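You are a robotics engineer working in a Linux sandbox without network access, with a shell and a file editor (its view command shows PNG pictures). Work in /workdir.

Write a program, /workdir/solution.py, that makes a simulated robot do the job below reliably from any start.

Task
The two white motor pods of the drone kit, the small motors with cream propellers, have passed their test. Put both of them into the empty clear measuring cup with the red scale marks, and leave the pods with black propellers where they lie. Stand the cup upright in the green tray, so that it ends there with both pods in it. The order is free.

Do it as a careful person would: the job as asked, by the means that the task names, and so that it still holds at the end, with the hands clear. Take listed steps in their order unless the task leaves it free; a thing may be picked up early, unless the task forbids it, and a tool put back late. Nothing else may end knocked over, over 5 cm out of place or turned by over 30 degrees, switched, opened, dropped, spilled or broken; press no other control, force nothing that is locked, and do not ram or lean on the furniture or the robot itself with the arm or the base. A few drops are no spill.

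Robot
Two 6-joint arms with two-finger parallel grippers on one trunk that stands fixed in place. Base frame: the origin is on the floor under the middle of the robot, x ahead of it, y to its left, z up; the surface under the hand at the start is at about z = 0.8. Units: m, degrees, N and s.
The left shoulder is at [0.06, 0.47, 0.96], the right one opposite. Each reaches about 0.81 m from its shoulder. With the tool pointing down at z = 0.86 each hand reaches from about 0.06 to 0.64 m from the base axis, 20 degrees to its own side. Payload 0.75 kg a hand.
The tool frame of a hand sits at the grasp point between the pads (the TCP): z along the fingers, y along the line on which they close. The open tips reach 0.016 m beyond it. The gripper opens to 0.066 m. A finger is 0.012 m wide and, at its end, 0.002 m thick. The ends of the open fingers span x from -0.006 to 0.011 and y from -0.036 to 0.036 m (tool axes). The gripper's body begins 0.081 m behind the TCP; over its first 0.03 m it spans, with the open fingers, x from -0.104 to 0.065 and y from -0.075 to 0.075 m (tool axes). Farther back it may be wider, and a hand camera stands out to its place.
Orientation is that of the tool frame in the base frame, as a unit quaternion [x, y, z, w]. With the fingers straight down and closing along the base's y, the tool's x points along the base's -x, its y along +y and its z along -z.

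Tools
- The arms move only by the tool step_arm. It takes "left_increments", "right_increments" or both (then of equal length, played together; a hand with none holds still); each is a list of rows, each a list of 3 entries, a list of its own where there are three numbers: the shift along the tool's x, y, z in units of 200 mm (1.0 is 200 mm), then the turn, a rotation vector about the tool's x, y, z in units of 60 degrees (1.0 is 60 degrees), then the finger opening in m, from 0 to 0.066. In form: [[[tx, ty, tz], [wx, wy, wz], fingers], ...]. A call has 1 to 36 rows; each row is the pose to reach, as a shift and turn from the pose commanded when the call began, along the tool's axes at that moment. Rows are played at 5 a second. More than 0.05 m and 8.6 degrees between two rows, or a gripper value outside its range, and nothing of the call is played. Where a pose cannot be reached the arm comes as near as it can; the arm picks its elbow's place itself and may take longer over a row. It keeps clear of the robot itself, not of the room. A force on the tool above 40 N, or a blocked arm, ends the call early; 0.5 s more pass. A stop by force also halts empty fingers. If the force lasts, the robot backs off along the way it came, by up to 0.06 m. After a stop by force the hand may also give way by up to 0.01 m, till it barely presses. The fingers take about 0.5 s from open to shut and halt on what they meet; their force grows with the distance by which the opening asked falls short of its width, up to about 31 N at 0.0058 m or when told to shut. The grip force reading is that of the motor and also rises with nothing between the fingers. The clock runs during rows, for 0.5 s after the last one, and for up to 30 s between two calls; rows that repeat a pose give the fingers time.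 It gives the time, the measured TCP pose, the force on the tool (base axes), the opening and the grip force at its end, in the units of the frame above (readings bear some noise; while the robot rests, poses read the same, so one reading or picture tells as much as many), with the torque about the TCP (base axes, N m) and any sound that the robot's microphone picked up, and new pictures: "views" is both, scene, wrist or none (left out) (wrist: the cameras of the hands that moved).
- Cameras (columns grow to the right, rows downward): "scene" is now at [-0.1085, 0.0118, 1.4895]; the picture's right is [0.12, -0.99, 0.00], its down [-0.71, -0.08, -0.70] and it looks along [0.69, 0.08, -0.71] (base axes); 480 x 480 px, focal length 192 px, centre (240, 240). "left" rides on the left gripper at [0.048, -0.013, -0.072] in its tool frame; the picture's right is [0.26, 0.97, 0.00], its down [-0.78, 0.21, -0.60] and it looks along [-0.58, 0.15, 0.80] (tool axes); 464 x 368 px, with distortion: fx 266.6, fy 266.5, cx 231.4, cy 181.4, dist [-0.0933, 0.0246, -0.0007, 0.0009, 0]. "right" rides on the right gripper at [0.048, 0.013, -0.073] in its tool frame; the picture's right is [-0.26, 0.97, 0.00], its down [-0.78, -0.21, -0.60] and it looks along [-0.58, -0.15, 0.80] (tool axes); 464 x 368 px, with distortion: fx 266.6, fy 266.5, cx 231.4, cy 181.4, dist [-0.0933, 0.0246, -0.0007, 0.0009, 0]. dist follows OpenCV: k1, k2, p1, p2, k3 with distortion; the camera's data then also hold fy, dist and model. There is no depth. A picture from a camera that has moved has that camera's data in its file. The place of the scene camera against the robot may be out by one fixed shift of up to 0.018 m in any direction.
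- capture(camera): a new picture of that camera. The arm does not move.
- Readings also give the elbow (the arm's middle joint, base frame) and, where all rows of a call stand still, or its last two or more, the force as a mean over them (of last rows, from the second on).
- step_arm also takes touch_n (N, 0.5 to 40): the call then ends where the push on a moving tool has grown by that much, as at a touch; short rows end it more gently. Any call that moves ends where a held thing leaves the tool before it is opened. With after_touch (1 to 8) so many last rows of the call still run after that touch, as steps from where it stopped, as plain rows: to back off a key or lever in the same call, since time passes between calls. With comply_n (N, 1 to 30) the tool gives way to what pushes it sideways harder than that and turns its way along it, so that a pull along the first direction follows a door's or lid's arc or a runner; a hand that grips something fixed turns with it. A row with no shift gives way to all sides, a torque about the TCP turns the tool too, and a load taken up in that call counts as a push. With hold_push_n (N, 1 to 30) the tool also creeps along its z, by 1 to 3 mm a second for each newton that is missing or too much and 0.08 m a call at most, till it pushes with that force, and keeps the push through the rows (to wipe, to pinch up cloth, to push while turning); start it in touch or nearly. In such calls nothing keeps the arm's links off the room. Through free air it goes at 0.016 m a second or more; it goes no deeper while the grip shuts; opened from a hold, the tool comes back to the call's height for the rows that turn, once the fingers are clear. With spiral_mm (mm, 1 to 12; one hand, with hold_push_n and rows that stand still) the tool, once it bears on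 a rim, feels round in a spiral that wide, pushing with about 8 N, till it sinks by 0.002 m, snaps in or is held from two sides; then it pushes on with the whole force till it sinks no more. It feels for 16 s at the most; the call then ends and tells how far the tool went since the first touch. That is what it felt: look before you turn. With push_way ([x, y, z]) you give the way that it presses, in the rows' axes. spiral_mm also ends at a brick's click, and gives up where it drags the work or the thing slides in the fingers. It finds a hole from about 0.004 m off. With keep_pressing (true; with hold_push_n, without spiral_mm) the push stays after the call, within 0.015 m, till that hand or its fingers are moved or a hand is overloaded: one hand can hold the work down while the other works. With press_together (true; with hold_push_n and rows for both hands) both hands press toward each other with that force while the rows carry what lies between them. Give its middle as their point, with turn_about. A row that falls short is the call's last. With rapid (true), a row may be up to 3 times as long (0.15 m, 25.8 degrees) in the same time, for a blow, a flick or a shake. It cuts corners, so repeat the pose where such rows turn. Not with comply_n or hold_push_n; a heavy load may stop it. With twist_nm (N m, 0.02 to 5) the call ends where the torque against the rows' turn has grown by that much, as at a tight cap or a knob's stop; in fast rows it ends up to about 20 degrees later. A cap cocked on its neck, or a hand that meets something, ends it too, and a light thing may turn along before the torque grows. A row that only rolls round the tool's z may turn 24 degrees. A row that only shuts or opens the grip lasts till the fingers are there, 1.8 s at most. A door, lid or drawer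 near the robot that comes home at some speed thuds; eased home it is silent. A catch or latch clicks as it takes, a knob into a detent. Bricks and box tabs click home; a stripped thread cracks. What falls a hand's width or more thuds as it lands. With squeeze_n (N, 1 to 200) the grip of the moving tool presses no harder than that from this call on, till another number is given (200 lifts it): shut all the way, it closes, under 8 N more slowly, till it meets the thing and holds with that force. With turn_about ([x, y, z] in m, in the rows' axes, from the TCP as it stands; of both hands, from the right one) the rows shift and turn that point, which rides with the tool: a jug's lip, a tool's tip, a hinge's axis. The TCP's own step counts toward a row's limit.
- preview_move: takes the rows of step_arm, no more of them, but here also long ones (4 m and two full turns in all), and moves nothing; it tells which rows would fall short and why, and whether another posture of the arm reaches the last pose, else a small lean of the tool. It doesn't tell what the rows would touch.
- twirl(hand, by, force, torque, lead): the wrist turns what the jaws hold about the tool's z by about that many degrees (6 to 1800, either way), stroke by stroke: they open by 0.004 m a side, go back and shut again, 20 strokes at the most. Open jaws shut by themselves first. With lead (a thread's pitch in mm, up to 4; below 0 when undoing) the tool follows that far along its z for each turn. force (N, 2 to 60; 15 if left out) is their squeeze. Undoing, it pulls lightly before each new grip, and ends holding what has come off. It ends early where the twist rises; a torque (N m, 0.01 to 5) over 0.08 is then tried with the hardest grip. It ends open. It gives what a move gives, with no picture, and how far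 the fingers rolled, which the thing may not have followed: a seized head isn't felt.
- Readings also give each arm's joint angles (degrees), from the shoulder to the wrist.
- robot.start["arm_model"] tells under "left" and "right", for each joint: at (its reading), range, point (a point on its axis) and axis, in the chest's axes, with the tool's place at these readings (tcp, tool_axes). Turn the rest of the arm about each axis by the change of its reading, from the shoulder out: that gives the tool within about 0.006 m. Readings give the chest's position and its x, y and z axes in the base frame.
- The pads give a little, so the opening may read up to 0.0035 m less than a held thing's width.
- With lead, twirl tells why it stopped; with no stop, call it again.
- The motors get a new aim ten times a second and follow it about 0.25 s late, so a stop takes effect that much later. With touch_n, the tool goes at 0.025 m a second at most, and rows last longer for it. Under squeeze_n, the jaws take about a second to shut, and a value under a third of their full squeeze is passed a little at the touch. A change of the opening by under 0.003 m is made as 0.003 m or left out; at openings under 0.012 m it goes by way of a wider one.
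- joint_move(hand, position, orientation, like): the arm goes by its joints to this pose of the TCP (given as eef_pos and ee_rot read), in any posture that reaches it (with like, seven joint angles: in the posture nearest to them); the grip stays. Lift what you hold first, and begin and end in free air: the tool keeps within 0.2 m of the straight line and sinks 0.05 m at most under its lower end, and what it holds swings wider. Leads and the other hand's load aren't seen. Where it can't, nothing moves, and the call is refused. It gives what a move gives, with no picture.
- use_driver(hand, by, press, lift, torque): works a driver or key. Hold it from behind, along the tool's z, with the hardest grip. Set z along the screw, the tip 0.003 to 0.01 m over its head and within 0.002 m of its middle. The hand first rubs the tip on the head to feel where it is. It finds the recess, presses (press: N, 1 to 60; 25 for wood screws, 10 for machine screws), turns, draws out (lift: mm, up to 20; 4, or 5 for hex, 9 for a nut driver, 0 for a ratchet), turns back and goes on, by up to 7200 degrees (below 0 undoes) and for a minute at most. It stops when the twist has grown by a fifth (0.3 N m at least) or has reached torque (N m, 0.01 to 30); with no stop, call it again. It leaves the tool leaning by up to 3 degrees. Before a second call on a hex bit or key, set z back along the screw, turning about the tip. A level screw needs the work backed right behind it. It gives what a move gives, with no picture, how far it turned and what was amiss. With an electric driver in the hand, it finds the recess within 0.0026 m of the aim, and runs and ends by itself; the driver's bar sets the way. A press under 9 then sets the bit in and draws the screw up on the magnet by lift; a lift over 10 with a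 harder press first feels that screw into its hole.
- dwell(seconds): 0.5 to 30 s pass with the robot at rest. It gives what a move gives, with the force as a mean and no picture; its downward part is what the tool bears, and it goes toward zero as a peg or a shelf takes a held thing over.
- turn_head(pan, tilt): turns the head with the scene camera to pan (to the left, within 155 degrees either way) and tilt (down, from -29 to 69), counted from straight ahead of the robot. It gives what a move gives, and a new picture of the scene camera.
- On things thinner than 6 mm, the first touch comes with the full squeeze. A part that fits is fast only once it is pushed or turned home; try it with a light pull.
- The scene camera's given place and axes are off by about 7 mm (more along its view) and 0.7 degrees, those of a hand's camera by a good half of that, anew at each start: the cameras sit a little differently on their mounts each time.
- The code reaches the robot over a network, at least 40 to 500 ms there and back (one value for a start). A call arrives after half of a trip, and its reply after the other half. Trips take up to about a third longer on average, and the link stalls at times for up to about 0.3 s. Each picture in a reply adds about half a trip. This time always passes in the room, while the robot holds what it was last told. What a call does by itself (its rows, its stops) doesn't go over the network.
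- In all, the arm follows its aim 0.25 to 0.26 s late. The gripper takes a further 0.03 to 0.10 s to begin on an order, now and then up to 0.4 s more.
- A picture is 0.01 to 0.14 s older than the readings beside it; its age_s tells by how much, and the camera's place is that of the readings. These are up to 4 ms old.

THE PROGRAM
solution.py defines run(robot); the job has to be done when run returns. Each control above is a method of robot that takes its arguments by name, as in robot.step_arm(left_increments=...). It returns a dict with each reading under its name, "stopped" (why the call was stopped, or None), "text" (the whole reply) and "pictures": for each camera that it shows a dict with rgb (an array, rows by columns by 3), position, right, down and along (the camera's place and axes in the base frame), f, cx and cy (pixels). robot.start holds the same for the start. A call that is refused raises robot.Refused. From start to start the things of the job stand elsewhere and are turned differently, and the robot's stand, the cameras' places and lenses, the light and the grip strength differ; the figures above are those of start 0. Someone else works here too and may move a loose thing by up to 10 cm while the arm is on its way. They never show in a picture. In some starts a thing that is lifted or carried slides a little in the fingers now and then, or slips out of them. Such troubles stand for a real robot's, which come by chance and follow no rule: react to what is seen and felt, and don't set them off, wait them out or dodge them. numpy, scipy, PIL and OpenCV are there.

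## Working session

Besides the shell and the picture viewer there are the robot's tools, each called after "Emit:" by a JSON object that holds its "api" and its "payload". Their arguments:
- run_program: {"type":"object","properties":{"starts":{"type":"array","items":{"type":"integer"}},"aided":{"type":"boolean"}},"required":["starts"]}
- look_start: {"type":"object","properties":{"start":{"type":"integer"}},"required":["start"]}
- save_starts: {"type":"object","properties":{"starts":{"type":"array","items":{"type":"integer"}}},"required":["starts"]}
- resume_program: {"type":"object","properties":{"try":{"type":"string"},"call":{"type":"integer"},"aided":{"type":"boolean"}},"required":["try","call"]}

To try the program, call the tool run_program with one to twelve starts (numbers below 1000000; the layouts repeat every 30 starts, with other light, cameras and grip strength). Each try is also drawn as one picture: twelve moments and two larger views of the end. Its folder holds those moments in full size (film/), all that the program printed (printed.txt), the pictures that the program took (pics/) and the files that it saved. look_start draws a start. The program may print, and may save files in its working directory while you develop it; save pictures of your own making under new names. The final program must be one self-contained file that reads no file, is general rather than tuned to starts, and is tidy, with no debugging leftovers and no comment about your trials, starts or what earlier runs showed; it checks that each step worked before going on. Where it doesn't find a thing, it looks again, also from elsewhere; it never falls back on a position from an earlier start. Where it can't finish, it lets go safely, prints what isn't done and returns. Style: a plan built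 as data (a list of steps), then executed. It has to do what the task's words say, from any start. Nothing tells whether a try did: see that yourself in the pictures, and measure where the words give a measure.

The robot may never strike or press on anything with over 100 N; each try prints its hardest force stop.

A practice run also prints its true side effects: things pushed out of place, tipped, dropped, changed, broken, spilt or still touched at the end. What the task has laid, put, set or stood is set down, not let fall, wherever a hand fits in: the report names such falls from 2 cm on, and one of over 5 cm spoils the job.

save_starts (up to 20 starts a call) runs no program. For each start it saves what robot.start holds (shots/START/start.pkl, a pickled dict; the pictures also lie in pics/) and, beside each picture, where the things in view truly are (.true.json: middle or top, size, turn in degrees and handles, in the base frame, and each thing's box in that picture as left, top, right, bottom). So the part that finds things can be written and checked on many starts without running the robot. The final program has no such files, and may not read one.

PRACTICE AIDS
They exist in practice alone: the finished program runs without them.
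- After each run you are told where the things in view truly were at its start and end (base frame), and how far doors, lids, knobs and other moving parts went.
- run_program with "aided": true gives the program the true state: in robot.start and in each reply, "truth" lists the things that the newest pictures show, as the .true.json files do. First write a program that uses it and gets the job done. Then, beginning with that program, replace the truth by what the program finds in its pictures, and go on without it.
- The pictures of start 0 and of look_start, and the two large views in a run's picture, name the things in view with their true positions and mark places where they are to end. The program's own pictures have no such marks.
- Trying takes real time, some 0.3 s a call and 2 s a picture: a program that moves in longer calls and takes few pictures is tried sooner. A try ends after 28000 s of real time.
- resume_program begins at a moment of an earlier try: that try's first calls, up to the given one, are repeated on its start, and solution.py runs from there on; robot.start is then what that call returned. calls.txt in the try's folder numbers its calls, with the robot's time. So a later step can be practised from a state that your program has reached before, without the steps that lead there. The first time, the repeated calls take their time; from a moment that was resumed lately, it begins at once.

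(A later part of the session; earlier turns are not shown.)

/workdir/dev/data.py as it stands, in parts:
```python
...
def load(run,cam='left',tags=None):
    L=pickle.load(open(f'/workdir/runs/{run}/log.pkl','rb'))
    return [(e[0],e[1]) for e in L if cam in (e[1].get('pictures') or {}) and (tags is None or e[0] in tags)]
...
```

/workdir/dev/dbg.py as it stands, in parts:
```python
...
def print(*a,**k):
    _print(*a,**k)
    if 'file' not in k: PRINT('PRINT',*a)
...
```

```bash
cd /workdir; cat src/d_cup.py; sed -n '/^def plan_carry/,$p' src/g_plans.py; sed -n 1,50p src/g_plans.py
```

```text
# ---------------------------------------------------------------- the cup

CUP_HEIGHT, CUP_FOOT, CUP_RIM, CUP_WALL = 0.08, 0.0238, 0.029, 0.001


def cup_radius(height):
    return CUP_FOOT + (CUP_RIM - CUP_FOOT) * height / CUP_HEIGHT


class Cup:
    """The upright cup: the middle of its foot, and how well it showed there."""

    def __init__(self, place, score):
        self.place, self.score = place, score

    def balls(self):
        height, angle = every(np.linspace(0.004, CUP_HEIGHT - 0.001, 9), np.radians(np.arange(0, 360, 12)))
        radius = cup_radius(height) - 0.001
        return np.c_[self.place + np.c_[radius * np.cos(angle), radius * np.sin(angle), height],
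                     np.full(len(height), 0.001)]

    def shows(self, view):
        """How well one view shows edges, of any kind, close to the cup's; 1 if too little of it is in view to tell."""
        spots = table_grid(self.place, 0.003, 0.0004)[..., :2].reshape(-1, 2)
        step, seen = Outline(view, spots, self.place[2], 0.0).near_edges(96, 0.074)
        stretches = (faint(step, 0.05, 0.9) * seen).reshape(len(spots), -1, 24).mean(2)
        share = np.abs(stretches).mean(1) / np.maximum(seen.mean(1), 0.1)
        return float(share.max()) if seen.mean(1).min() > 0.1 else 1.0


@lru_cache(16)
def bright_and_red(view):
    """Two measures of each pixel, on a log scale: its brightest channel and its red one."""
    rgb = view.rgb.astype(np.float32)
    return cv2.GaussianBlur(np.log(np.dstack([rgb.max(-1), rgb[..., 0]]) + 10), (0, 0), 0.7)


def faint(contrast, least, most):
    """Near 1 for the contrast that a clear wall makes, near 0 for much less or much more."""
    return np.tanh(contrast / least) / (1 + (contrast / most) ** 4)


class Outline:
    """The edges that cups at these spots would have in a view: their contrast, and where they are in sight."""

    def __init__(self, view, spots, floor, reach):
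        self.view, self.spots, self.floor = view, spots, floor
        to_camera, rise = view.place[:2] - spots, view.place[2] - floor
        apart = np.linalg.norm(to_camera, axis=1)[:, None]
        self.facing = np.arctan2(to_camera[:, 1:], to_camera[:, :1])
        self.graze = np.arccos(np.minimum(cup_radius(rise) / np.maximum(apart, 1e-6), 1.0))
        self.margin = np.maximum(reach, 1.3 * np.hypot(apart, rise - 0.04) / view.focal[0])

    def across(self, height, angle, margins):
        """Tones at so many margins outside the wall, and whether all of them are in sight."""
        radius = cup_radius(height) + np.multiply.outer(margins, self.margin)
        x, y = self.spots[:, :1] + radius * np.cos(angle), self.spots[:, 1:] + radius * np.sin(angle)
        uv = self.view.project(np.stack([x, y, self.floor + height + 0 * x], -1))
        return sample(bright_and_red(self.view), uv), self.view.sees(uv).all(0)

    def near_edges(self, count, top):
        """It is darker inside the two sides and the near part of the foot."""
        side, foot = np.linspace(0.006, top, count), np.linspace(-0.85, 0.85, count)
        angle = self.facing + self.graze * np.r_[np.ones(count), -np.ones(count), foot]
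        (outside, inside), seen = self.across(np.r_[side, side, 0 * foot], angle, [1.0, -1.0])
        return (outside - inside)[..., 0], seen & (self.graze > 0.7)

    def far_arc(self, count):
        return self.facing + np.pi + (np.pi - self.graze) * np.linspace(-0.85, 0.85, count)

    def far_foot(self, count):
        """The bottom, seen through the wall, is paler than what lies behind it."""
        (outside, inside), seen = self.across(0.001, self.far_arc(count), [1.3, -1.3])
        return (inside - outside)[..., 1], seen

    def far_rim(self, count):
        """The rim is a pale line."""
        (outside, rim, inside), seen = self.across(CUP_HEIGHT, self.far_arc(count), [1.6, 0.0, -1.6])
        return (rim - (outside + inside) / 2)[..., 1], seen


def cup_score(views, spots, floor, reach, count):
    edges, share = 0.0, 0.0
    for view in views:
        outline = Outline(view, spots, floor, reach)
        for (contrast, seen), least, most in ((outline.near_edges(count, 0.064), 0.07, 0.55),
                                              (outline.far_foot(count), 0.07, 0.55),
                                              (outline.far_rim(count), 0.042, 0.3)):
            edges, share = edges + (faint(contrast, least, most) * seen).sum(1), share + seen.sum(1)
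    return edges / (share + 1.5 * count)


def refine_cup(views, spot, floor):
    for step in (0.001, 0.0003):
        spots = table_grid(spot, 3 * step, step)[..., :2].reshape(-1, 2)
        score = cup_score(views, spots, floor, 0.0, 20)
        weight = np.maximum(score - score.max() + 0.03, 0)
        spot = weight @ spots / weight.sum()
    return Cup(np.r_[spot, floor], float(score.max()))


def locate_cup(views, near, half, floor=TABLE):
    """The best place for the cup within a square."""
    spots = table_grid(near, half, 0.003)[..., :2]
    score = cup_score(views, spots.reshape(-1, 2), floor, 0.002, 6).reshape(spots.shape[:2])
    peaks = score == ndimage.maximum_filter(score, 3)
    return max((refine_cup(views, spot, floor) for spot in spots[peaks][np.argsort(-score[peaks])[:8]]),
               key=lambda cup: cup.score)
def plan_carry(arm, cup, goal, contents, obstacles, walls):
    """Tool poses that take the cup from the side and set it down at the goal, turned as suits the arm."""
    height, tilt, roll, azimuth = every([0.04, 0.046, 0.052], np.arange(35, 76, 5), [0, 180], np.arange(0, 360, 10))
    axes = tool_axes(azimuth, tilt, roll)
    ends = [place + height[:, None] * UP for place in (cup.place, goal)]
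    rooms = [np.min([arm.ease(places + way, axes) for way in (0.0, CUP_LIFT * UP, -0.06 * axes[..., 2])], 0)
             for places in ends]
    rooms[0][hand_heights(ends[0], axes, WIDE_OPEN)[1] < 0.012] = -90
    own, found = balls_of([cup] + contents), []
    for n in np.flatnonzero(rooms[0] > 4):
        way_in = ends[0][n] - np.arange(0, 0.07, 0.015)[:, None] * axes[n, :, 2]
        gap = min(clearance(way_in, [axes[n]] * 5, WIDE_OPEN, np.r_[own, obstacles]).min(),
                  clearance(way_in[:1], [axes[n]], 2 * cup_radius(height[n]), balls_of(contents))[0] + 0.001)
        for m in range(n - n % 36, n - n % 36 + 36):
            turned = abs((azimuth[m] - azimuth[n] + 180) % 360 - 180)
            if gap > -0.001 and rooms[1][m] > 2 and turned <= 90:
                score = (2000 * min(gap, 0.004) + 0.3 * min(rooms[0][n], 15) + 0.4 * min(rooms[1][m], 15)
                         + 100 * height[n])
                found.append((score - 0.02 * turned, n, m))
    for _, n, m in sorted(found, reverse=True)[:3000]:
        start, end = (ends[0][n] + CUP_LIFT * UP, axes[n]), (ends[1][m] + CUP_LIFT * UP, axes[m])
        way = arm.eye.joints_for(*between(start, end, np.linspace(0, 1, 40)))
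        if joint_room(way).min() > 2 and np.abs(np.diff(way, axis=0)).max() < 9:
            if clearance([ends[1][m]], [axes[m]], WIDE_OPEN, walls)[0] > 0.004:
                return (ends[0][n], axes[n]), (ends[1][m], axes[m])
    raise Trouble("no way to carry the cup to the tray")


# ---------------------------------------------------------------- choosing grasps and releases

PINCH_OPENING, RELEASE_OPENING, BODY_OPENING, STAND_OFF = 0.016, 0.010, 0.024, 0.03


def clearance(places, axes, opening, balls):
    """For each tool pose the least distance between the hand and these balls."""
    if not len(balls) or not len(places):
        return np.full(len(places), 1.0)
    return np.array([(hand_clearance((balls[:, :3] - place) @ frame, opening) - balls[:, 3]).min()
                     for place, frame in zip(places, axes)])


def grasp_clearance(place, axes, opening, width, balls):
    """The least distance between the hand and these balls while it comes in open and shuts to this width."""
    way_in = place - np.linspace(0, STAND_OFF, 3)[:, None] * axes[:, 2]
    shutting = [clearance([place], [axes], gap, balls)[0] for gap in np.arange(width, opening, 0.005)]
    return min(*shutting, clearance(way_in, [axes] * 3, opening, balls).min())


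def grasp_room(arm, places, axes):
    """Joint room for coming in to these tool poses and lifting from them."""
    return np.min([arm.ease(places + way, axes) for way in (0.0, -STAND_OFF * axes[..., 2], 0.07 * UP)], 0)


def plan_pinch(arm, pod, obstacles, least_gap):
    """The tool pose that pinches a pod's guard with the body in view of the camera, or None.

    Best is one end of the guard, taken squarely. Fingers that come askew turn the pod into line as they shut.
    """
    end, where, slant, depth, skew = every([-1, 1], [0, 45, 48, 51], np.arange(10, 181, 5), [0.004, 0.005, 0.006],
                                           np.arange(-36, 37, 12))
    ahead, closing = turn(2, -end * slant)[..., 0], -end[:, None] * UP
    square = pod.axes @ np.stack([np.cross(closing, ahead), closing, ahead], -1)
    axes, pinched = turn(2, skew) @ square, pod.at(guard_arc(end * where))
    places = pinched + (depth - TIP)[:, None] * axes[..., 2]
    fingers, body = hand_heights(places, axes, PINCH_OPENING)
    appeal = 500 * depth - 0.15 * np.minimum(np.abs(where - 48), 12) - 0.044 * np.abs(slant - 90) - 0.25 * np.abs(skew)
    fine = np.flatnonzero((fingers > 0.003) & (body > 0.025) & (axes[:, 2, 2] < -0.1) & ((where > 0) | (slant > 130)))
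    room = grasp_room(arm, places[fine], axes[fine])
    appeal[fine] += 0.25 * np.minimum(room, 16)
    best, best_score = None, -np.inf
    for n in sorted(fine[room > 3], key=lambda n: -appeal[n]):
        if appeal[n] + 8 < best_score:
            break
        shut = pinched[n] + (depth[n] - TIP) * square[n, :, 2]
        own = min(clearance([places[n]], [axes[n]], PINCH_OPENING, pod.balls())[0],
                  clearance([shut], [square[n]], 0.003, pod.balls()[25:])[0])
```

Emit:
{"api": "run_program", "payload": {"starts": [438], "aided": true}}

```text
start 438: the program ran to its end; ended at 431 s after 175 calls; force stops 0; side effects: none; picture: runs/052_start438/film.png
truly, at the start (base frame, m): white clockwise motor pod middle [0.654, 0.119, 0.82], turned 2.0 degrees; measuring cup middle [0.396, 0.15, 0.84], turned 39.0 degrees; white clockwise motor pod middle [0.578, 0.052, 0.816], turned -63.0 degrees; green pass tray top [0.298, -0.018, 0.803], turned -5.0 degrees; pass tray middle [0.298, -0.018, 0.811], turned -5.0 degrees; arm card middle [0.532, -0.075, 0.801], turned -88.0 degrees; zip bag middle [0.508, 0.068, 0.803], its own corners [[0.462, 0.1, 0.804], [0.458, 0.042, 0.805], [0.552, 0.036, 0.802], [0.556, 0.094, 0.805]], 100% lying open; charging lead middle [0.507, 0.07, 0.801]; arm card middle [0.497, 0.184, 0.804], turned 177.0 degrees; USB plug middle [0.518, 0.074, 0.803], turned -124.0 degrees; hub power key middle [0.523, 0.373, 0.806], slid to -0.0 (shut 0.0, open 0.002); guide cover middle [0.56, 0.19, 0.803], turned to -0.0 degrees (shut 0.0, open 178.0); build guide middle [0.56, 0.19, 0.802], turned -86.0 degrees; parts list middle [0.565, 0.189, 0.8], its own corners [[0.487, 0.237, 0.8], [0.494, 0.13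, 0.8], [0.644, 0.14, 0.8], [0.636, 0.248, 0.8]], 100% lying open; propeller middle [0.586, 0.073, 0.821], turned to 0.0 degrees (shut 0.0, open 360.0); flight hub middle [0.55, 0.4, 0.809], turned -90.0 degrees
truly, at the end (base frame, m): white clockwise motor pod middle [0.298, -0.02, 0.877], turned -168.0 degrees; measuring cup middle [0.298, -0.019, 0.844], turned 41.0 degrees; white clockwise motor pod middle [0.295, -0.019, 0.866], turned -124.0 degrees; green pass tray top [0.298, -0.018, 0.803], turned -5.0 degrees; guide cover middle [0.56, 0.19, 0.803], turned to -0.0 degrees (shut 0.0, open 178.0); flight hub middle [0.55, 0.4, 0.809], turned -90.0 degrees; arm card middle [0.597, 0.192, 0.804], turned -180.0 degrees; arm card middle [0.591, 0.181, 0.806], turned 180.0 degrees; charger mode slider middle [0.602, -0.416, 0.838], slid to 0.0 (shut 0.0, open 0.032); arm card middle [0.497, 0.184, 0.804], turned 177.0 degrees; charger start key middle [0.603, -0.486, 0.833], slid to -0.0 (shut 0.0, open 0.002); mixing pot middle [0.7, 0.25, 0.82], turned -90.0 degrees; flight cell middle [0.51, -0.452, 0.804], turned 6.0 degrees; flight cell middle [0.518, -0.396, 0.804], turned -7.0 degrees; black anticlockwise motor pod middle [0.589, 0.116, 0.821], turned 87.0 degrees; flight cell middle [0.518, -0.508, 0.804], turned 19.0 degrees
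truly, parts that move: hub power key slides from 0 (shut) to 2 (open) mm: -0 at the start, -0 to -0 on the way, -0 at the end; guide cover turns from 0 (shut) to 178 (open) degrees: -0 at the start, -0 to -0 on the way, -0 at the end; propeller turns from 0 (shut) to 360 (open) degrees: 0 at the start, 0 to 17.1 on the way, 0 at the end; charger start key slides from 0 (shut) to 2 (open) mm: -0 at the start, -0 to -0 on the way, -0 at the end; throttle dial turns from 0 (shut) to 120 (open) degrees: 0 at the start, 0 to 0 on the way, 0 at the end; thrust stand switch turns from 0 (shut) to 24 (open) degrees: 0 at the start, 0 to 0 on the way, 0 at the end; charger mode slider slides from 0 (shut) to 32 (open) mm: 0 at the start, 0 to 0 on the way, 0 at the end; propeller turns from 0 (shut) to 360 (open) degrees: 0 at the start, 0 to 0 on the way, 0 at the end
Trying to find the cup and see what is in it: the cup has been moved.
Both white pods are in the cup, and the cup stands in the tray.
```

```bash
cd /workdir; head -30 runs/052_start438/out.txt | cut -c1-200; grep -h "## moved" runs/052_start438/out.txt | head; cat dev/xlib.py | head -60; sed -n 1,45p runs/052_start438/calls.txt | tr '\n' ';'
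```

```text
0 t0 STEP move the idle arm aside
2 t4 STEP look over the bench
22 t42 STEP find the cup and see what is in it
   ## moved 29 measuring cup [0.396, 0.15, 0.84] [0.368, 0.207, 0.84] 0
   ## moved 30 measuring cup [0.368, 0.207, 0.84] [0.367, 0.21, 0.84] 0
32 t67 cup [0.3963 0.1507 0.8   ] 0.3896 lately [0.3676 0.2102 0.8   ] 0.6738
PRINT Trying to find the cup and see what is in it: the cup has been moved.
32 t67 STEP find the cup and see what is in it
42 t88 cup [0.3675 0.211  0.8   ] 0.6877 lately [0.3676 0.2107 0.8   ] 0.6571
42 t88 STEP find the green tray
49 t112 tray [ 0.299  -0.0174  0.8   ] 174 0.8239
49 t112 STEP take hold of the cup
52 t122 confirm 0.7627 2
   settle (0.0025,) {} 2.8 calls 1 left [ 1.3 -0.6  0.4]
57 t133 confirm 0.8816 1
   settle () {} 0.9 calls 0 left [ 0.9  0.1 -0.1]
60 t140 shut on cup 0.0528 25.6
      TRUE cup [0.368, 0.209, 0.84] 0 [[286.0, -90.0, 20.0], [210.0, -157.0, 16.0]]
60 t140 STEP stand the cup in the tray
   ## moved 61 measuring cup [0.368, 0.209, 0.84] [0.367, 0.209, 0.879] 1
   ## moved 62 measuring cup [0.367, 0.209, 0.879] [0.328, 0.088, 0.879] 0
   ## moved 63 measuring cup [0.328, 0.088, 0.879] [0.297, -0.018, 0.879] 0
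   settle (0.003, 2) {} 0.9 calls 0 left [ 0.8 -0.4  0.1]
64 t150 tray below 0.8938
   ## moved 65 measuring cup [0.297, -0.018, 0.879] [0.298, -0.018, 0.851] 1
   ## moved 66 measuring cup [0.298, -0.018, 0.851] [0.298, -0.019, 0.844] 0
66 t155 lowered -0.0004354 sunk 0
69 t163 STEP find the cup and see what is in it
80 t187 cup [ 0.2991 -0.0186  0.803 ] 0.5972 lately [ 0.2983 -0.0185  0.803 ] 0.6074
80 t187 STEP find the green tray
   ## moved 29 measuring cup [0.396, 0.15, 0.84] [0.368, 0.207, 0.84] 0
   ## moved 30 measuring cup [0.368, 0.207, 0.84] [0.367, 0.21, 0.84] 0
   ## moved 61 measuring cup [0.368, 0.209, 0.84] [0.367, 0.209, 0.879] 1
   ## moved 62 measuring cup [0.367, 0.209, 0.879] [0.328, 0.088, 0.879] 0
   ## moved 63 measuring cup [0.328, 0.088, 0.879] [0.297, -0.018, 0.879] 0
   ## moved 65 measuring cup [0.297, -0.018, 0.879] [0.298, -0.018, 0.851] 1
   ## moved 66 measuring cup [0.298, -0.018, 0.851] [0.298, -0.019, 0.844] 0

import pickle
LOG=[]
def PRINT(*a):
    with open('out.txt','a') as f: print(*a,file=f)
np.set_printoptions(suppress=True,linewidth=200,precision=4)
class Spy:
    def __init__(s,robot): s.r=robot; s.start=robot.start; s.Refused=robot.Refused; s.last=robot.start; s.n=0; s.where={}; s.truth=robot.start.get('truth',[])
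    def __getattr__(s,name):
        f=getattr(s.r,name)
        def g(**kw):
            r=f(**kw); s.n+=1; LOG.append((name,dict(r),kw))
            if 'left_eef_pos' in r: s.last=r
            if r.get('stopped'): PRINT('STOPPED',s.n,r['stopped'][:90],r.get('left_grip_width'),np.round(r.get('left_joint angles',[])))
            for k in r:
                if 'sound' in k or 'heard' in k or 'micro' in k: PRINT('SOUND',s.n,k,r[k])
            if 'out of reach' in r.get('text','') or 'short' in r.get('text',''): PRINT('SHORT',s.n,[l for l in r['text'].split('\n') if 'short' in l or 'reach' in l])
            if r.get('truth'):
                s.truth=r['truth']
                for t in s.truth:
                    if t['name'] in ('measuring cup','pass tray'):
                        o=s.where.get(t['name']); s.where[t['name']]=t['centre']
                        if o and np.abs(np.subtract(o,t['centre'])).max()>.0025: PRINT('   ## moved',s.n,t['name'],o,t['centre'],t.get('tilt'))
            return r
        return g
def save(): pickle.dump(LOG,open('log.pkl','wb'))
def tell(spy,names=('white','measuring cup','propeller')):
    for t in spy.truth:
        if any(n in t['name'] for n in names): PRINT('   ',{k:v for k,v in t.items() if k in('name','centre','size','yaw','tilt','axis','now','foot_top_z')})
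def rep(tag,arm,pose=None):
    h=arm.pose; r=arm.robot.last
    PRINT(arm.robot.n,tag,h[0],'' if pose is None else ('err',((h[0]-pose[0])*1000).round(1),round(float(angle_between(h[1],pose[1])),1)),'w',arm.width,arm.squeeze,'F',r[arm.side+'_ft_force'],'q',arm.q.round(0))
1 0.8 s joint_move;2 4.5 s step_arm;3 5.4 s joint_move;4 10.5 s step_arm;5 13.0 s step_arm;6 13.2 s capture;7 18.0 s step_arm;8 18.1 s capture;9 23.3 s step_arm;10 23.5 s capture;11 28.1 s step_arm;12 28.3 s capture;13 30.6 s step_arm;14 30.8 s capture;15 33.9 s step_arm;16 34.1 s capture;17 36.6 s step_arm;18 36.8 s capture;19 39.5 s step_arm;20 39.6 s capture;21 42.4 s step_arm;22 42.5 s capture;23 49.3 s step_arm;24 49.5 s capture;25 53.0 s step_arm;26 53.2 s capture;27 57.6 s step_arm;28 57.7 s capture;29 62.1 s step_arm;30 62.3 s capture;31 66.7 s step_arm;32 66.9 s capture;33 70.1 s step_arm;34 70.2 s capture;35 74.8 s step_arm;36 75.0 s capture;37 79.6 s step_arm;38 79.8 s capture;39 83.4 s step_arm;40 83.6 s capture;41 87.8 s step_arm;42 88.0 s capture;43 96.9 s step_arm;44 97.0 s capture;45 102.6 s step_arm;
```

```bash
cd /workdir; python - <<'E'
import cv2, numpy as np, json
f='runs/051_start438/pics/059_left.png'
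im=cv2.imread(f); j=json.load(open(f.replace('.png','.json')))
print({k:(np.round(v,3).tolist() if isinstance(v,list) else v) for k,v in j.items()})
im=cv2.resize(im,None,fx=2.5,fy=2.5,interpolation=cv2.INTER_CUBIC)
K=np.array([[j['f'],0,j['cx']],[0,j['fy'],j['cy']],[0,0,1]])
R=np.array([j['right'],j['down'],j['along']])
def proj(P):
    return cv2.projectPoints((P-j['position'])@R.T,np.zeros(3),np.zeros(3),K,np.array(j['dist'],float))[0].reshape(-1,2)*2.5
a=np.radians(np.arange(0,360,6))
for h,r in ((0,.0238),(.08,.029)):
    for u in proj(np.c_[.396+r*np.cos(a),.15+r*np.sin(a),.8+h+0*a]): cv2.circle(im,tuple(int(x) for x in u),2,(0,255,255),-1)
cv2.imwrite('/tmp/s.png',im)
E
```

```text
{'position': [0.255, 0.165, 0.863], 'right': [0.059, 0.975, -0.213], 'down': [-0.172, 0.22, 0.96], 'along': [0.983, -0.02, 0.18], 'f': 266.6, 'cx': 231.4, 'cy': 181.4, 'fy': 266.5, 'dist': [-0.093, 0.025, -0.001, 0.001, 0.0], 'model': 'radial', 'age_s': 0.037}
```

View /tmp/s.png

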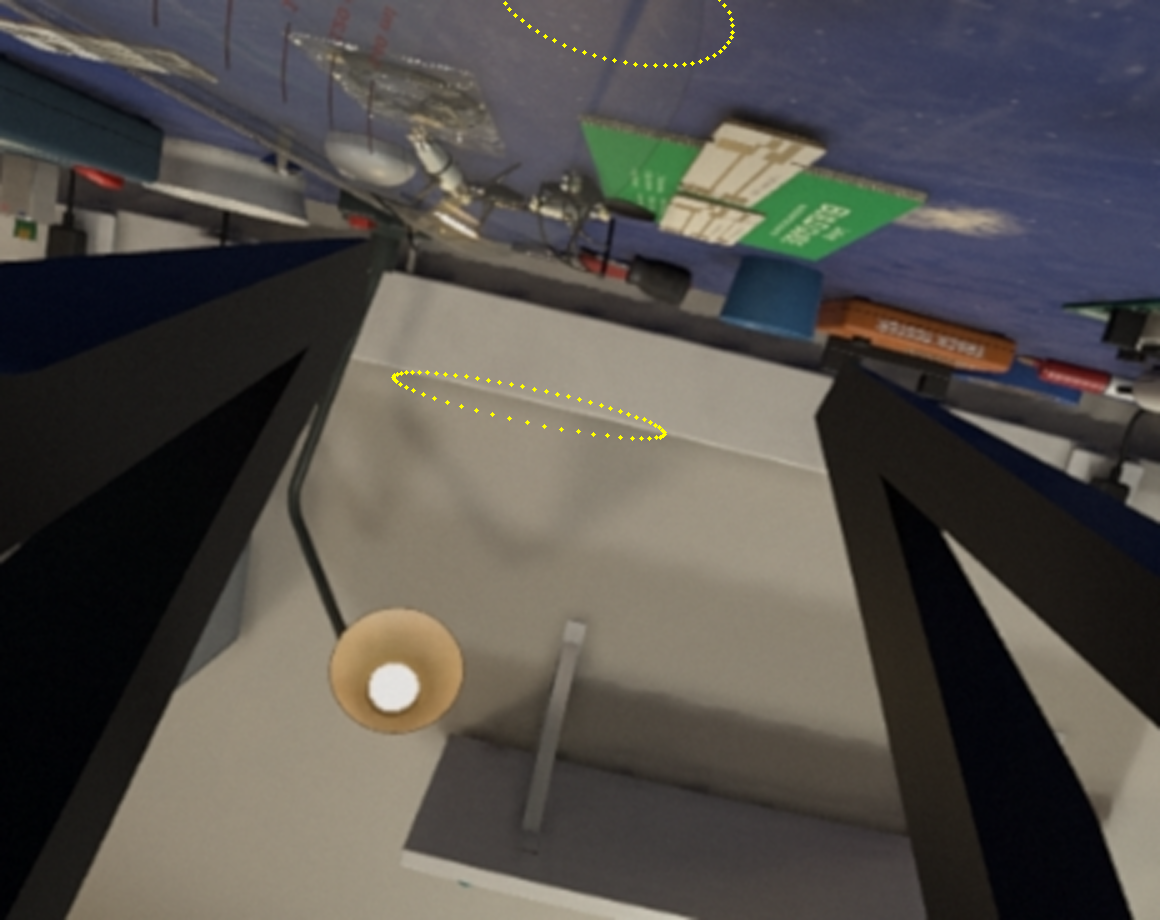

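```bash
cd /workdir; cat > solution.py <<'E'
def run(robot):
    s = robot.start
    print("t", s.get("t"), s.get("left_eef_pos"), s.get("left_ee_rot"), s.get("left_ft_force"))
    for cam in ("scene", "left"):
        r = robot.capture(camera=cam)
        for t in r.get("truth", []):
            if t["name"] == "measuring cup":
                print(cam, {k: v for k, v in t.items() if k in ("centre", "tilt", "yaw")})
E
```

```text
(no output)
```

Emit:
{"api": "resume_program", "payload": {"try": "051_start438", "call": 37, "aided": true}}

```text
start 438: the program ran to its end; ended at 88 s after 2 calls; force stops 0; side effects: none; picture: runs/053_start438/film.png
truly, at the start (base frame, m): white clockwise motor pod middle [0.654, 0.119, 0.82], turned 2.0 degrees; measuring cup middle [0.396, 0.15, 0.84], turned 39.0 degrees; white clockwise motor pod middle [0.578, 0.052, 0.816], turned -63.0 degrees; green pass tray top [0.298, -0.018, 0.803], turned -5.0 degrees; pass tray middle [0.298, -0.018, 0.811], turned -5.0 degrees; arm card middle [0.532, -0.075, 0.801], turned -88.0 degrees; zip bag middle [0.508, 0.068, 0.803], its own corners [[0.462, 0.1, 0.804], [0.458, 0.042, 0.805], [0.552, 0.036, 0.802], [0.556, 0.094, 0.805]], 100% lying open; charging lead middle [0.507, 0.07, 0.801]; arm card middle [0.497, 0.184, 0.804], turned 177.0 degrees; USB plug middle [0.518, 0.074, 0.803], turned -124.0 degrees; hub power key middle [0.523, 0.373, 0.806], slid to -0.0 (shut 0.0, open 0.002); guide cover middle [0.56, 0.19, 0.803], turned to -0.0 degrees (shut 0.0, open 178.0); build guide middle [0.56, 0.19, 0.802], turned -86.0 degrees; parts list middle [0.565, 0.189, 0.8], its own corners [[0.487, 0.237, 0.8], [0.494, 0.13, 0.8], [0.644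, 0.14, 0.8], [0.636, 0.248, 0.8]], 100% lying open; propeller middle [0.586, 0.073, 0.821], turned to 0.0 degrees (shut 0.0, open 360.0); flight hub middle [0.55, 0.4, 0.809], turned -90.0 degrees
truly, at the end (base frame, m): white clockwise motor pod middle [0.654, 0.119, 0.82], turned 2.0 degrees; measuring cup middle [0.396, 0.15, 0.84], turned 39.0 degrees; white clockwise motor pod middle [0.578, 0.052, 0.816], turned -63.0 degrees; green pass tray top [0.298, -0.018, 0.803], turned -5.0 degrees; pass tray middle [0.298, -0.018, 0.811], turned -5.0 degrees; charger mode slider middle [0.602, -0.416, 0.838], slid to 0.0 (shut 0.0, open 0.032); charger start key middle [0.603, -0.486, 0.833], slid to -0.0 (shut 0.0, open 0.002); flight cell middle [0.51, -0.452, 0.804], turned 6.0 degrees; flight cell middle [0.518, -0.396, 0.804], turned -7.0 degrees; flight cell middle [0.518, -0.508, 0.804], turned 19.0 degrees; throttle dial middle [0.6, -0.27, 0.852], turned to 0.0 degrees (shut 0.0, open 120.0); cell charger middle [0.64, -0.45, 0.817], turned -90.0 degrees; micro plug middle [0.478, 0.056, 0.802], turned -93.0 degrees; flight cell middle [0.51, -0.564, 0.804], turned 32.0 degrees; zip bag middle [0.508, 0.068, 0.803], its own corners [[0.462, 0.1, 0.804], [0.458, 0.042, 0.805], [0.552, 0.036, 0.802], [0.556, 0.094, 0.805]], 100% lying open; charging lead middle [0.507, 0.07, 0.801]
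truly, parts that move: hub power key slides from 0 (shut) to 2 (open) mm: -0 at the start, -0 to -0 on the way, -0 at the end; guide cover turns from 0 (shut) to 178 (open) degrees: -0 at the start, -0 to -0 on the way, -0 at the end; propeller turns from 0 (shut) to 360 (open) degrees: 0 at the start, 0 to 1.3 on the way, 0 at the end; charger start key slides from 0 (shut) to 2 (open) mm: -0 at the start, -0 to -0 on the way, -0 at the end; throttle dial turns from 0 (shut) to 120 (open) degrees: 0 at the start, 0 to 0 on the way, 0 at the end; thrust stand switch turns from 0 (shut) to 24 (open) degrees: 0 at the start, 0 to 0 on the way, 0 at the end; propeller turns from 0 (shut) to 360 (open) degrees: 0 at the start, 0 to 0 on the way, 0 at the end; propeller turns from 0 (shut) to 360 (open) degrees: 1.3 at the start, 1.3 to 1.3 on the way, 1.3 at the end
t 87.3 [0.2555, 0.0038, 0.9912] [-0.335, 0.923, -0.19, 0.013] [-6.6, 17.3, -3.2]
scene {'centre': [0.396, 0.15, 0.84], 'yaw': 39.0, 'tilt': 0}
left {'centre': [0.396, 0.15, 0.84], 'yaw': 39.0, 'tilt': 0}
```

Emit:
{"api": "resume_program", "payload": {"try": "051_start438", "call": 42, "aided": true}}

```text
start 438: the program ran to its end; ended at 103 s after 2 calls; force stops 0; side effects: none; picture: runs/054_start438/film.png
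truly, at the start (base frame, m): white clockwise motor pod middle [0.654, 0.119, 0.82], turned 2.0 degrees; measuring cup middle [0.396, 0.15, 0.84], turned 39.0 degrees; white clockwise motor pod middle [0.578, 0.052, 0.816], turned -63.0 degrees; green pass tray top [0.298, -0.018, 0.803], turned -5.0 degrees; pass tray middle [0.298, -0.018, 0.811], turned -5.0 degrees; arm card middle [0.532, -0.075, 0.801], turned -88.0 degrees; zip bag middle [0.508, 0.068, 0.803], its own corners [[0.462, 0.1, 0.804], [0.458, 0.042, 0.805], [0.552, 0.036, 0.802], [0.556, 0.094, 0.805]], 100% lying open; charging lead middle [0.507, 0.07, 0.801]; arm card middle [0.497, 0.184, 0.804], turned 177.0 degrees; USB plug middle [0.518, 0.074, 0.803], turned -124.0 degrees; hub power key middle [0.523, 0.373, 0.806], slid to -0.0 (shut 0.0, open 0.002); guide cover middle [0.56, 0.19, 0.803], turned to -0.0 degrees (shut 0.0, open 178.0); build guide middle [0.56, 0.19, 0.802], turned -86.0 degrees; parts list middle [0.565, 0.189, 0.8], its own corners [[0.487, 0.237, 0.8], [0.494, 0.13, 0.8], [0.644, 0.14, 0.8], [0.636, 0.248, 0.8]], 100% lying open; propeller middle [0.586, 0.073, 0.821], turned to 0.0 degrees (shut 0.0, open 360.0); flight hub middle [0.55, 0.4, 0.809], turned -90.0 degrees
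truly, at the end (base frame, m): white clockwise motor pod middle [0.654, 0.119, 0.82], turned 2.0 degrees; measuring cup middle [0.396, 0.15, 0.84], turned 39.0 degrees; white clockwise motor pod middle [0.578, 0.052, 0.816], turned -63.0 degrees; green pass tray top [0.298, -0.018, 0.803], turned -5.0 degrees; arm card middle [0.497, 0.184, 0.804], turned 177.0 degrees; pass tray middle [0.298, -0.018, 0.811], turned -5.0 degrees; zip bag middle [0.508, 0.068, 0.803], its own corners [[0.462, 0.1, 0.804], [0.458, 0.042, 0.805], [0.552, 0.036, 0.802], [0.556, 0.094, 0.805]], 100% lying open; charging lead middle [0.507, 0.07, 0.801]; charger mode slider middle [0.602, -0.416, 0.838], slid to 0.0 (shut 0.0, open 0.032); charger start key middle [0.603, -0.486, 0.833], slid to -0.0 (shut 0.0, open 0.002); guide cover middle [0.56, 0.19, 0.803], turned to -0.0 degrees (shut 0.0, open 178.0); build guide middle [0.56, 0.19, 0.802], turned -86.0 degrees; flight cell middle [0.51, -0.452, 0.804], turned 6.0 degrees; flight cell middle [0.518, -0.396, 0.804], turned -7.0 degrees; flight cell middle [0.518, -0.508, 0.804], turned 19.0 degrees; black anticlockwise motor pod middle [0.589, 0.116, 0.821], turned 87.0 degrees
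truly, parts that move: hub power key slides from 0 (shut) to 2 (open) mm: -0 at the start, -0 to -0 on the way, -0 at the end; guide cover turns from 0 (shut) to 178 (open) degrees: -0 at the start, -0 to -0 on the way, -0 at the end; propeller turns from 0 (shut) to 360 (open) degrees: 0 at the start, 0 to 0 on the way, 0 at the end; charger mode slider slides from 0 (shut) to 32 (open) mm: 0 at the start, 0 to 0 on the way, 0 at the end; charger start key slides from 0 (shut) to 2 (open) mm: -0 at the start, -0 to -0 on the way, -0 at the end; throttle dial turns from 0 (shut) to 120 (open) degrees: 0 at the start, 0 to 0 on the way, 0 at the end
t 102.7 [0.341, 0.1619, 0.9442] [0.083, 0.841, -0.04, 0.534] [1.6, -3.1, 5.8]
scene {'centre': [0.396, 0.15, 0.84], 'yaw': 39.0, 'tilt': 0}
left {'centre': [0.396, 0.15, 0.84], 'yaw': 39.0, 'tilt': 0}
```

Emit:
{"api": "resume_program", "payload": {"try": "051_start438", "call": 43, "aided": true}}

```text
start 438: the program ran to its end; ended at 106 s after 2 calls; force stops 0; side effects: nut cup tipped; picture: runs/055_start438/film.png
truly, at the start (base frame, m): white clockwise motor pod middle [0.654, 0.119, 0.82], turned 2.0 degrees; measuring cup middle [0.396, 0.15, 0.84], turned 39.0 degrees; white clockwise motor pod middle [0.578, 0.052, 0.816], turned -63.0 degrees; green pass tray top [0.298, -0.018, 0.803], turned -5.0 degrees; pass tray middle [0.298, -0.018, 0.811], turned -5.0 degrees; arm card middle [0.532, -0.075, 0.801], turned -88.0 degrees; zip bag middle [0.508, 0.068, 0.803], its own corners [[0.462, 0.1, 0.804], [0.458, 0.042, 0.805], [0.552, 0.036, 0.802], [0.556, 0.094, 0.805]], 100% lying open; charging lead middle [0.507, 0.07, 0.801]; arm card middle [0.497, 0.184, 0.804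], turned 177.0 degrees; USB plug middle [0.518, 0.074, 0.803], turned -124.0 degrees; hub power key middle [0.523, 0.373, 0.806], slid to -0.0 (shut 0.0, open 0.002); guide cover middle [0.56, 0.19, 0.803], turned to -0.0 degrees (shut 0.0, open 178.0); build guide middle [0.56, 0.19, 0.802], turned -86.0 degrees; parts list middle [0.565, 0.189, 0.8], its own corners [[0.487, 0.237, 0.8], [0.494, 0.13, 0.8], [0.644, 0.14, 0.8], [0.636, 0.248, 0.8]], 100% lying open; propeller middle [0.586, 0.073, 0.821], turned to 0.0 degrees (shut 0.0, open 360.0); flight hub middle [0.55, 0.4, 0.809], turned -90.0 degrees
truly, at the end (base frame, m): white clockwise motor pod middle [0.654, 0.119, 0.82], turned 2.0 degrees; measuring cup middle [0.34, 0.112, 0.827], turned 67.0 degrees; white clockwise motor pod middle [0.578, 0.052, 0.816], turned -63.0 degrees; green pass tray top [0.298, -0.018, 0.803], turned -5.0 degrees; arm card middle [0.497, 0.184, 0.804], turned 177.0 degrees; micro plug middle [0.478, 0.056, 0.802], turned -93.0 degrees; pass tray middle [0.298, -0.018, 0.811], turned -5.0 degrees; zip bag middle [0.508, 0.068, 0.803], its own corners [[0.462, 0.1, 0.804], [0.458, 0.042, 0.805], [0.552, 0.036, 0.802], [0.556, 0.094, 0.805]], 100% lying open; charging lead middle [0.507, 0.07, 0.801]; USB plug middle [0.518, 0.074, 0.803], turned -124.0 degrees; guide cover middle [0.56, 0.19, 0.803], turned to -0.0 degrees (shut 0.0, open 178.0); build guide middle [0.56, 0.19, 0.802], turned -86.0 degrees; charger mode slider middle [0.602, -0.416, 0.838], slid to 0.0 (shut 0.0, open 0.032); black anticlockwise motor pod middle [0.589, 0.116, 0.821], turned 87.0 degrees; arm card middle [0.591, 0.181, 0.806], turned 180.0 degrees; charger start key middle [0.603, -0.486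, 0.833], slid to -0.0 (shut 0.0, open 0.002)
truly, parts that move: hub power key slides from 0 (shut) to 2 (open) mm: -0 at the start, -0 to -0 on the way, -0 at the end; guide cover turns from 0 (shut) to 178 (open) degrees: -0 at the start, -0 to -0 on the way, -0 at the end; propeller turns from 0 (shut) to 360 (open) degrees: 0 at the start, 0 to 0 on the way, 0 at the end; charger mode slider slides from 0 (shut) to 32 (open) mm: 0 at the start, 0 to 0 on the way, 0 at the end; charger start key slides from 0 (shut) to 2 (open) mm: -0 at the start, -0 to -0 on the way, -0 at the end
t 105.4 [0.3426, 0.1629, 0.8752] [0.077, 0.842, -0.038, 0.533] [1.6, -0.8, 6.5]
scene {'centre': [0.34, 0.112, 0.827], 'yaw': 67.0, 'tilt': 86}
left {'centre': [0.34, 0.112, 0.827], 'yaw': 67.0, 'tilt': 86}
```

```bash
cd /workdir; cp /tmp/final_v10.py solution.py; cp -r src /tmp/src_v10b; sed -n 48,120p src/a_geometry.py; cat src/b_cameras.py | sed -n 1,175p
```

```text
    m[..., i, j] = -np.sin(a)
    return m


def spin(vector):
    return Rotation.from_rotvec(vector).as_matrix()


def spin_of(matrix):
    return Rotation.from_matrix(matrix).as_rotvec()


def angle_between(a, b):
    return np.degrees(np.arccos(np.clip((np.sum(a * b, axis=(-1, -2)) - 1) / 2, -1, 1)))


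def flipped(m):
    return np.swapaxes(m, -1, -2)


def undone(pose):
    """The pose of the outer frame as seen from the frame with this pose."""
    return -pose[0] @ pose[1], pose[1].T


def every(*choices):
    """All combinations of the choices, as one flat array for each."""
    return [g.ravel() for g in np.meshgrid(*choices, indexing="ij")]


def tool_axes(azimuth, tilt, roll=0.0):
    """Fingers down, leaning by tilt toward azimuth, then rolled about their own axis."""
    return turn(2, azimuth) @ turn(1, 180.0 - np.asarray(tilt, float)) @ turn(2, roll)


def bearing(side, point):
    d = np.asarray(point)[:2] - SHOULDER[side][:2]
    return np.degrees(np.arctan2(d[1], d[0]))


def forward(side, q):
    """Tool place and axes for six joint angles (degrees)."""
    q, s = np.asarray(q, float), MIRROR[side]
    axes = turn(2, s * q[..., 0]) @ turn(1, q[..., 1])
    place = SHOULDER[side] + axes @ np.array([ELBOW_OFFSET, 0.0, UPPER_ARM])
    axes = axes @ turn(1, q[..., 2])
    place = place + axes[..., 2] * FOREARM
    axes = axes @ turn(2, s * q[..., 3]) @ turn(1, q[..., 4]) @ turn(2, s * q[..., 5])
    return place + axes[..., 2] * HAND, axes


def inverse(side, place, axes):
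    """Joint angles for a tool pose; out of reach the elbow comes out straight."""
    s = MIRROR[side]
    w = place - axes[..., 2] * HAND - SHOULDER[side]
    upper, lean = np.hypot(ELBOW_OFFSET, UPPER_ARM), np.arctan2(ELBOW_OFFSET, UPPER_ARM)
    waist, out = np.degrees(np.arctan2(w[..., 1], w[..., 0])), np.hypot(w[..., 0], w[..., 1])
    bend = np.arccos(np.clip((out ** 2 + w[..., 2] ** 2 - upper ** 2 - FOREARM ** 2) / (2 * upper * FOREARM), -1, 1))
    shoulder = np.arctan2(out, w[..., 2]) - np.arctan2(FOREARM * np.sin(bend), upper + FOREARM * np.cos(bend)) - lean
    shoulder, elbow = np.degrees(shoulder), np.degrees(bend + lean)
    m = flipped(turn(2, waist) @ turn(1, shoulder + elbow)) @ axes
    wrist = np.degrees([np.arctan2(m[..., 1, 2], m[..., 0, 2]), np.arccos(np.clip(m[..., 2, 2], -1, 1)),
                        np.arctan2(m[..., 2, 1], -m[..., 2, 0])])
    return np.stack([s * waist, shoulder, elbow, s * wrist[0], wrist[1], s * wrist[2]], -1)


JOINT_LOW = np.array([-120.0, -60.0, 12.0, -150.0, 4.0, -173.0])
JOINT_HIGH = np.array([120.0, 70.0, 170.0, 150.0, 124.0, 173.0])


def joint_room(q):
    """Degrees left to the nearest joint limit or singular posture."""
    return np.minimum(q - JOINT_LOW, JOINT_HIGH - q).min(-1)


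# ---------------------------------------------------------------- cameras

def camera_axes(picture):
    u, _, vt = np.linalg.svd(np.stack([picture["right"], picture["down"], picture["along"]], 1))
    return u @ vt


class View:
    """One picture with its lens and its best known pose."""

    def __init__(self, picture):
        self.rgb = np.ascontiguousarray(picture["rgb"][..., :3]).astype(np.uint8)
        self.focal = np.array([picture["f"], picture.get("fy", picture["f"])], float)
        self.centre = np.array([picture["cx"], picture["cy"]], float)
        self.dist = np.array(picture.get("dist", np.zeros(5)), float)
        self.place, self.axes = np.array(picture["position"], float), camera_axes(picture)
        self.free = np.ones(self.rgb.shape[:2], np.uint8)

    def pixels(self, local):
        depth = np.maximum(local[..., 2], 2e-3)
        x, y = local[..., 0] / depth, local[..., 1] / depth
        k1, k2, p1, p2 = self.dist[:4].tolist()
        r2 = np.minimum(x * x + y * y, 2.2)
        gain = 1 + r2 * (k1 + r2 * k2)
        (fx, fy), (cx, cy), gain = self.focal.tolist(), self.centre.tolist(), gain + 2 * (p1 * y + p2 * x)
        return np.stack([(x * gain + p2 * r2) * fx + cx, (y * gain + p1 * r2) * fy + cy], -1)

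    def project(self, points):
        return self.pixels((points - self.place.astype(points.dtype)) @ self.axes.astype(points.dtype))

    def local_rays(self, uv):
        lens = np.array([[self.focal[0], 0, self.centre[0]], [0, self.focal[1], self.centre[1]], [0, 0, 1]])
        flat = cv2.undistortPointsIter(np.asarray(uv, float).reshape(-1, 1, 2), lens, self.dist, None, None,
                                       (3, 20, 1e-9)).reshape(-1, 2)
        return np.c_[flat, np.ones(len(flat))]

    def sees(self, uv):
        """Whether these pixels are in the picture and not hidden by the fingers."""
        rows, columns = self.free.shape
        u, v = np.rint(uv[..., 0]).astype(int), np.rint(uv[..., 1]).astype(int)
        inside = (u >= 1) & (v >= 1) & (u < columns - 1) & (v < rows - 1)
        return inside & (self.free[np.clip(v, 0, rows - 1), np.clip(u, 0, columns - 1)] > 0)

    def cover(self, balls, margin):
        """A mask of the pixels behind these balls (x, y, z, radius)."""
        mask = np.zeros(self.free.shape, np.uint8)
        sizes = (balls[:, 3] + margin) * self.focal[0] / np.linalg.norm(balls[:, :3] - self.place, axis=1)
        for (u, v), size in zip(self.project(balls[:, :3]), sizes):
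            cv2.circle(mask, (round(u), round(v)), round(size + 0.5), 1, -1)
        return mask

    def hide(self, balls):
        self.free &= 1 - self.cover(balls, 0.003)
        return self

    def without(self, balls):
        """A copy of the view that leaves out just what these balls cover."""
        view = copy.copy(self)
        view.free = self.free & (1 - self.cover(balls, 0.0005))
        return view


def sample(image, uv):
    """Bilinear lookup at any array of pixels."""
    flat = np.asarray(uv, np.float32).reshape(-1, 2)
    padded = np.zeros((-(-len(flat) // 1024) * 1024, 2), np.float32)
    padded[:len(flat)] = flat
    out = cv2.remap(image, padded.reshape(-1, 1024, 2), None, cv2.INTER_LINEAR, borderMode=cv2.BORDER_REPLICATE)
    return out.reshape((-1,) + image.shape[2:])[:len(flat)].reshape(uv.shape[:-1] + image.shape[2:])


def table_grid(middle, half, step, height=TABLE):
    g = np.arange(-half, half + step / 2, step)
    x, y = np.meshgrid(middle[0] - g, middle[1] - g, indexing="ij")
    return np.stack([x, y, np.full_like(x, height)], -1)


def table_features(view):
    """Small marks on the table, described as seen from straight above."""
    rise = view.place[2] - TABLE
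    step = float(np.clip(rise / 270, 0.0006, 0.0012))
    ahead = view.axes[:2, 2] / max(-view.axes[2, 2], 0.7)
    grid = table_grid(view.place[:2] + 0.5 * rise * ahead, min(1.5 * rise, 0.42), step)
    uv = view.project(grid)
    offset = grid - view.place
    distance = np.linalg.norm(offset, axis=-1)
    usable = view.sees(uv) & (rise > 0.45 * distance) & (offset @ view.axes[:, 2] > 0.3 * distance)
    flat = cv2.remap(view.rgb, uv.astype(np.float32), None, cv2.INTER_CUBIC, borderMode=cv2.BORDER_REPLICATE)
    grey = cv2.cvtColor(flat, cv2.COLOR_RGB2GRAY)
    sift = cv2.SIFT_create(nfeatures=1800, contrastThreshold=0.01)
    found = sift.detect(grey, cv2.erode(usable.astype(np.uint8), np.ones((11, 11))))
    found = list({(round(k.pt[0]), round(k.pt[1])): k for k in found if k.size < 14}.values())
    if len(found) < 10:
        return None
    for k in found:
        k.angle = 0
    found, looks = sift.compute(grey, found)
    at = np.array([k.pt for k in found]) - 0.25
    spots = grid[0, 0] - step * np.c_[at[:, 1], at[:, 0], np.zeros(len(at))]
    around = sample(cv2.medianBlur(flat, 11), at).astype(float)
    on_mat = around[:, 2] > 1.05 * around[:, :2].max(1)
    return view.local_rays(view.project(spots)), looks, on_mat


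class Eye:
    """A hand camera that learns its mount and the arm's joint offsets from what it sees."""

    SPREAD = np.r_[0.01, 0.7, 0.7, 3.0, 3.0, 3.0, [0.003] * 3, np.radians([0.3] * 3), np.radians([0.3] * 2), 0.002]
    WOBBLE = np.r_[[0.0004] * 3, np.radians([0.08] * 3)]

    def __init__(self, side, start):
        self.side = side
        model, picture = start["arm_model"][side], start["pictures"][side]
        place, axes = forward(side, np.delete(model["at"], 2))
        self.mount_place = axes.T @ (np.array(picture["position"]) - place)
        self.mount_axes = axes.T @ camera_axes(picture)
        self.errors = np.zeros(len(self.SPREAD))
        self.views, self.keys, self.pairs = [], [], []

    def mount(self, errors=None):
        errors = self.errors if errors is None else errors
        return self.mount_place + errors[6:9], spin(errors[9:12]) @ self.mount_axes

    def tool_pose(self, q, errors=None):
        """Where the tool truly is when the joints read q."""
        errors = self.errors if errors is None else errors
        place, axes = forward(self.side, q + errors[:6])
        lean = spin([errors[12], errors[13], 0.0])
        return (place - SHOULDER[self.side]) @ lean.T + SHOULDER[self.side] + errors[14] * UP, lean @ axes

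    def joints_for(self, place, axes):
        """The joint readings at which the tool truly has this pose."""
        lean = spin([self.errors[12], self.errors[13], 0.0])
        place = (place - self.errors[14] * UP - SHOULDER[self.side]) @ lean + SHOULDER[self.side]
        return inverse(self.side, place, lean.T @ axes) - self.errors[:6]

    def camera_pose(self, q, errors=None):
        place, axes = self.tool_pose(q, errors)
        offset, mount = self.mount(errors)
        return place + axes @ offset, axes @ mount

    def add(self, picture, opening, learn):
        view = View(picture)
        axes = view.axes @ self.mount_axes.T
        q = inverse(self.side, view.place - axes @ self.mount_place, axes)
        view.q, view.opening, view.correction = q, opening, np.zeros(6)
        view.place, view.axes = self.camera_pose(q)
        self.mask_fingers(view)
        self.views.append(view)
        if learn:
            self.link(view)
        return view

    def from_tool(self, view):
        """The same view with its pose given in the tool frame."""
        local = copy.copy(view)
        local.place, local.axes = self.mount()
        return local

    def mask_fingers(self, view):
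        offset, mount = self.mount()
        for corners in finger_corners(view.opening):
            for a, b in zip(corners, corners[1:]):
                ring = np.concatenate([a, b])
                dense = (ring[:, None] + (ring[None] - ring[:, None])[None] * np.linspace(0, 1, 6)[:, None, None, None])
                local = (dense.reshape(-1, 3) - offset) @ mount
                local = local[local[:, 2] > 0.004]
                if len(local) > 2:
                    uv = np.clip(view.pixels(local), -3000, 3000)
                    cv2.fillConvexPoly(view.free, cv2.convexHull(np.rint(uv).astype(np.int32)), 0)

    def link(self, view):
        """Match the view's table marks with those of the most helpful earlier views."""
```

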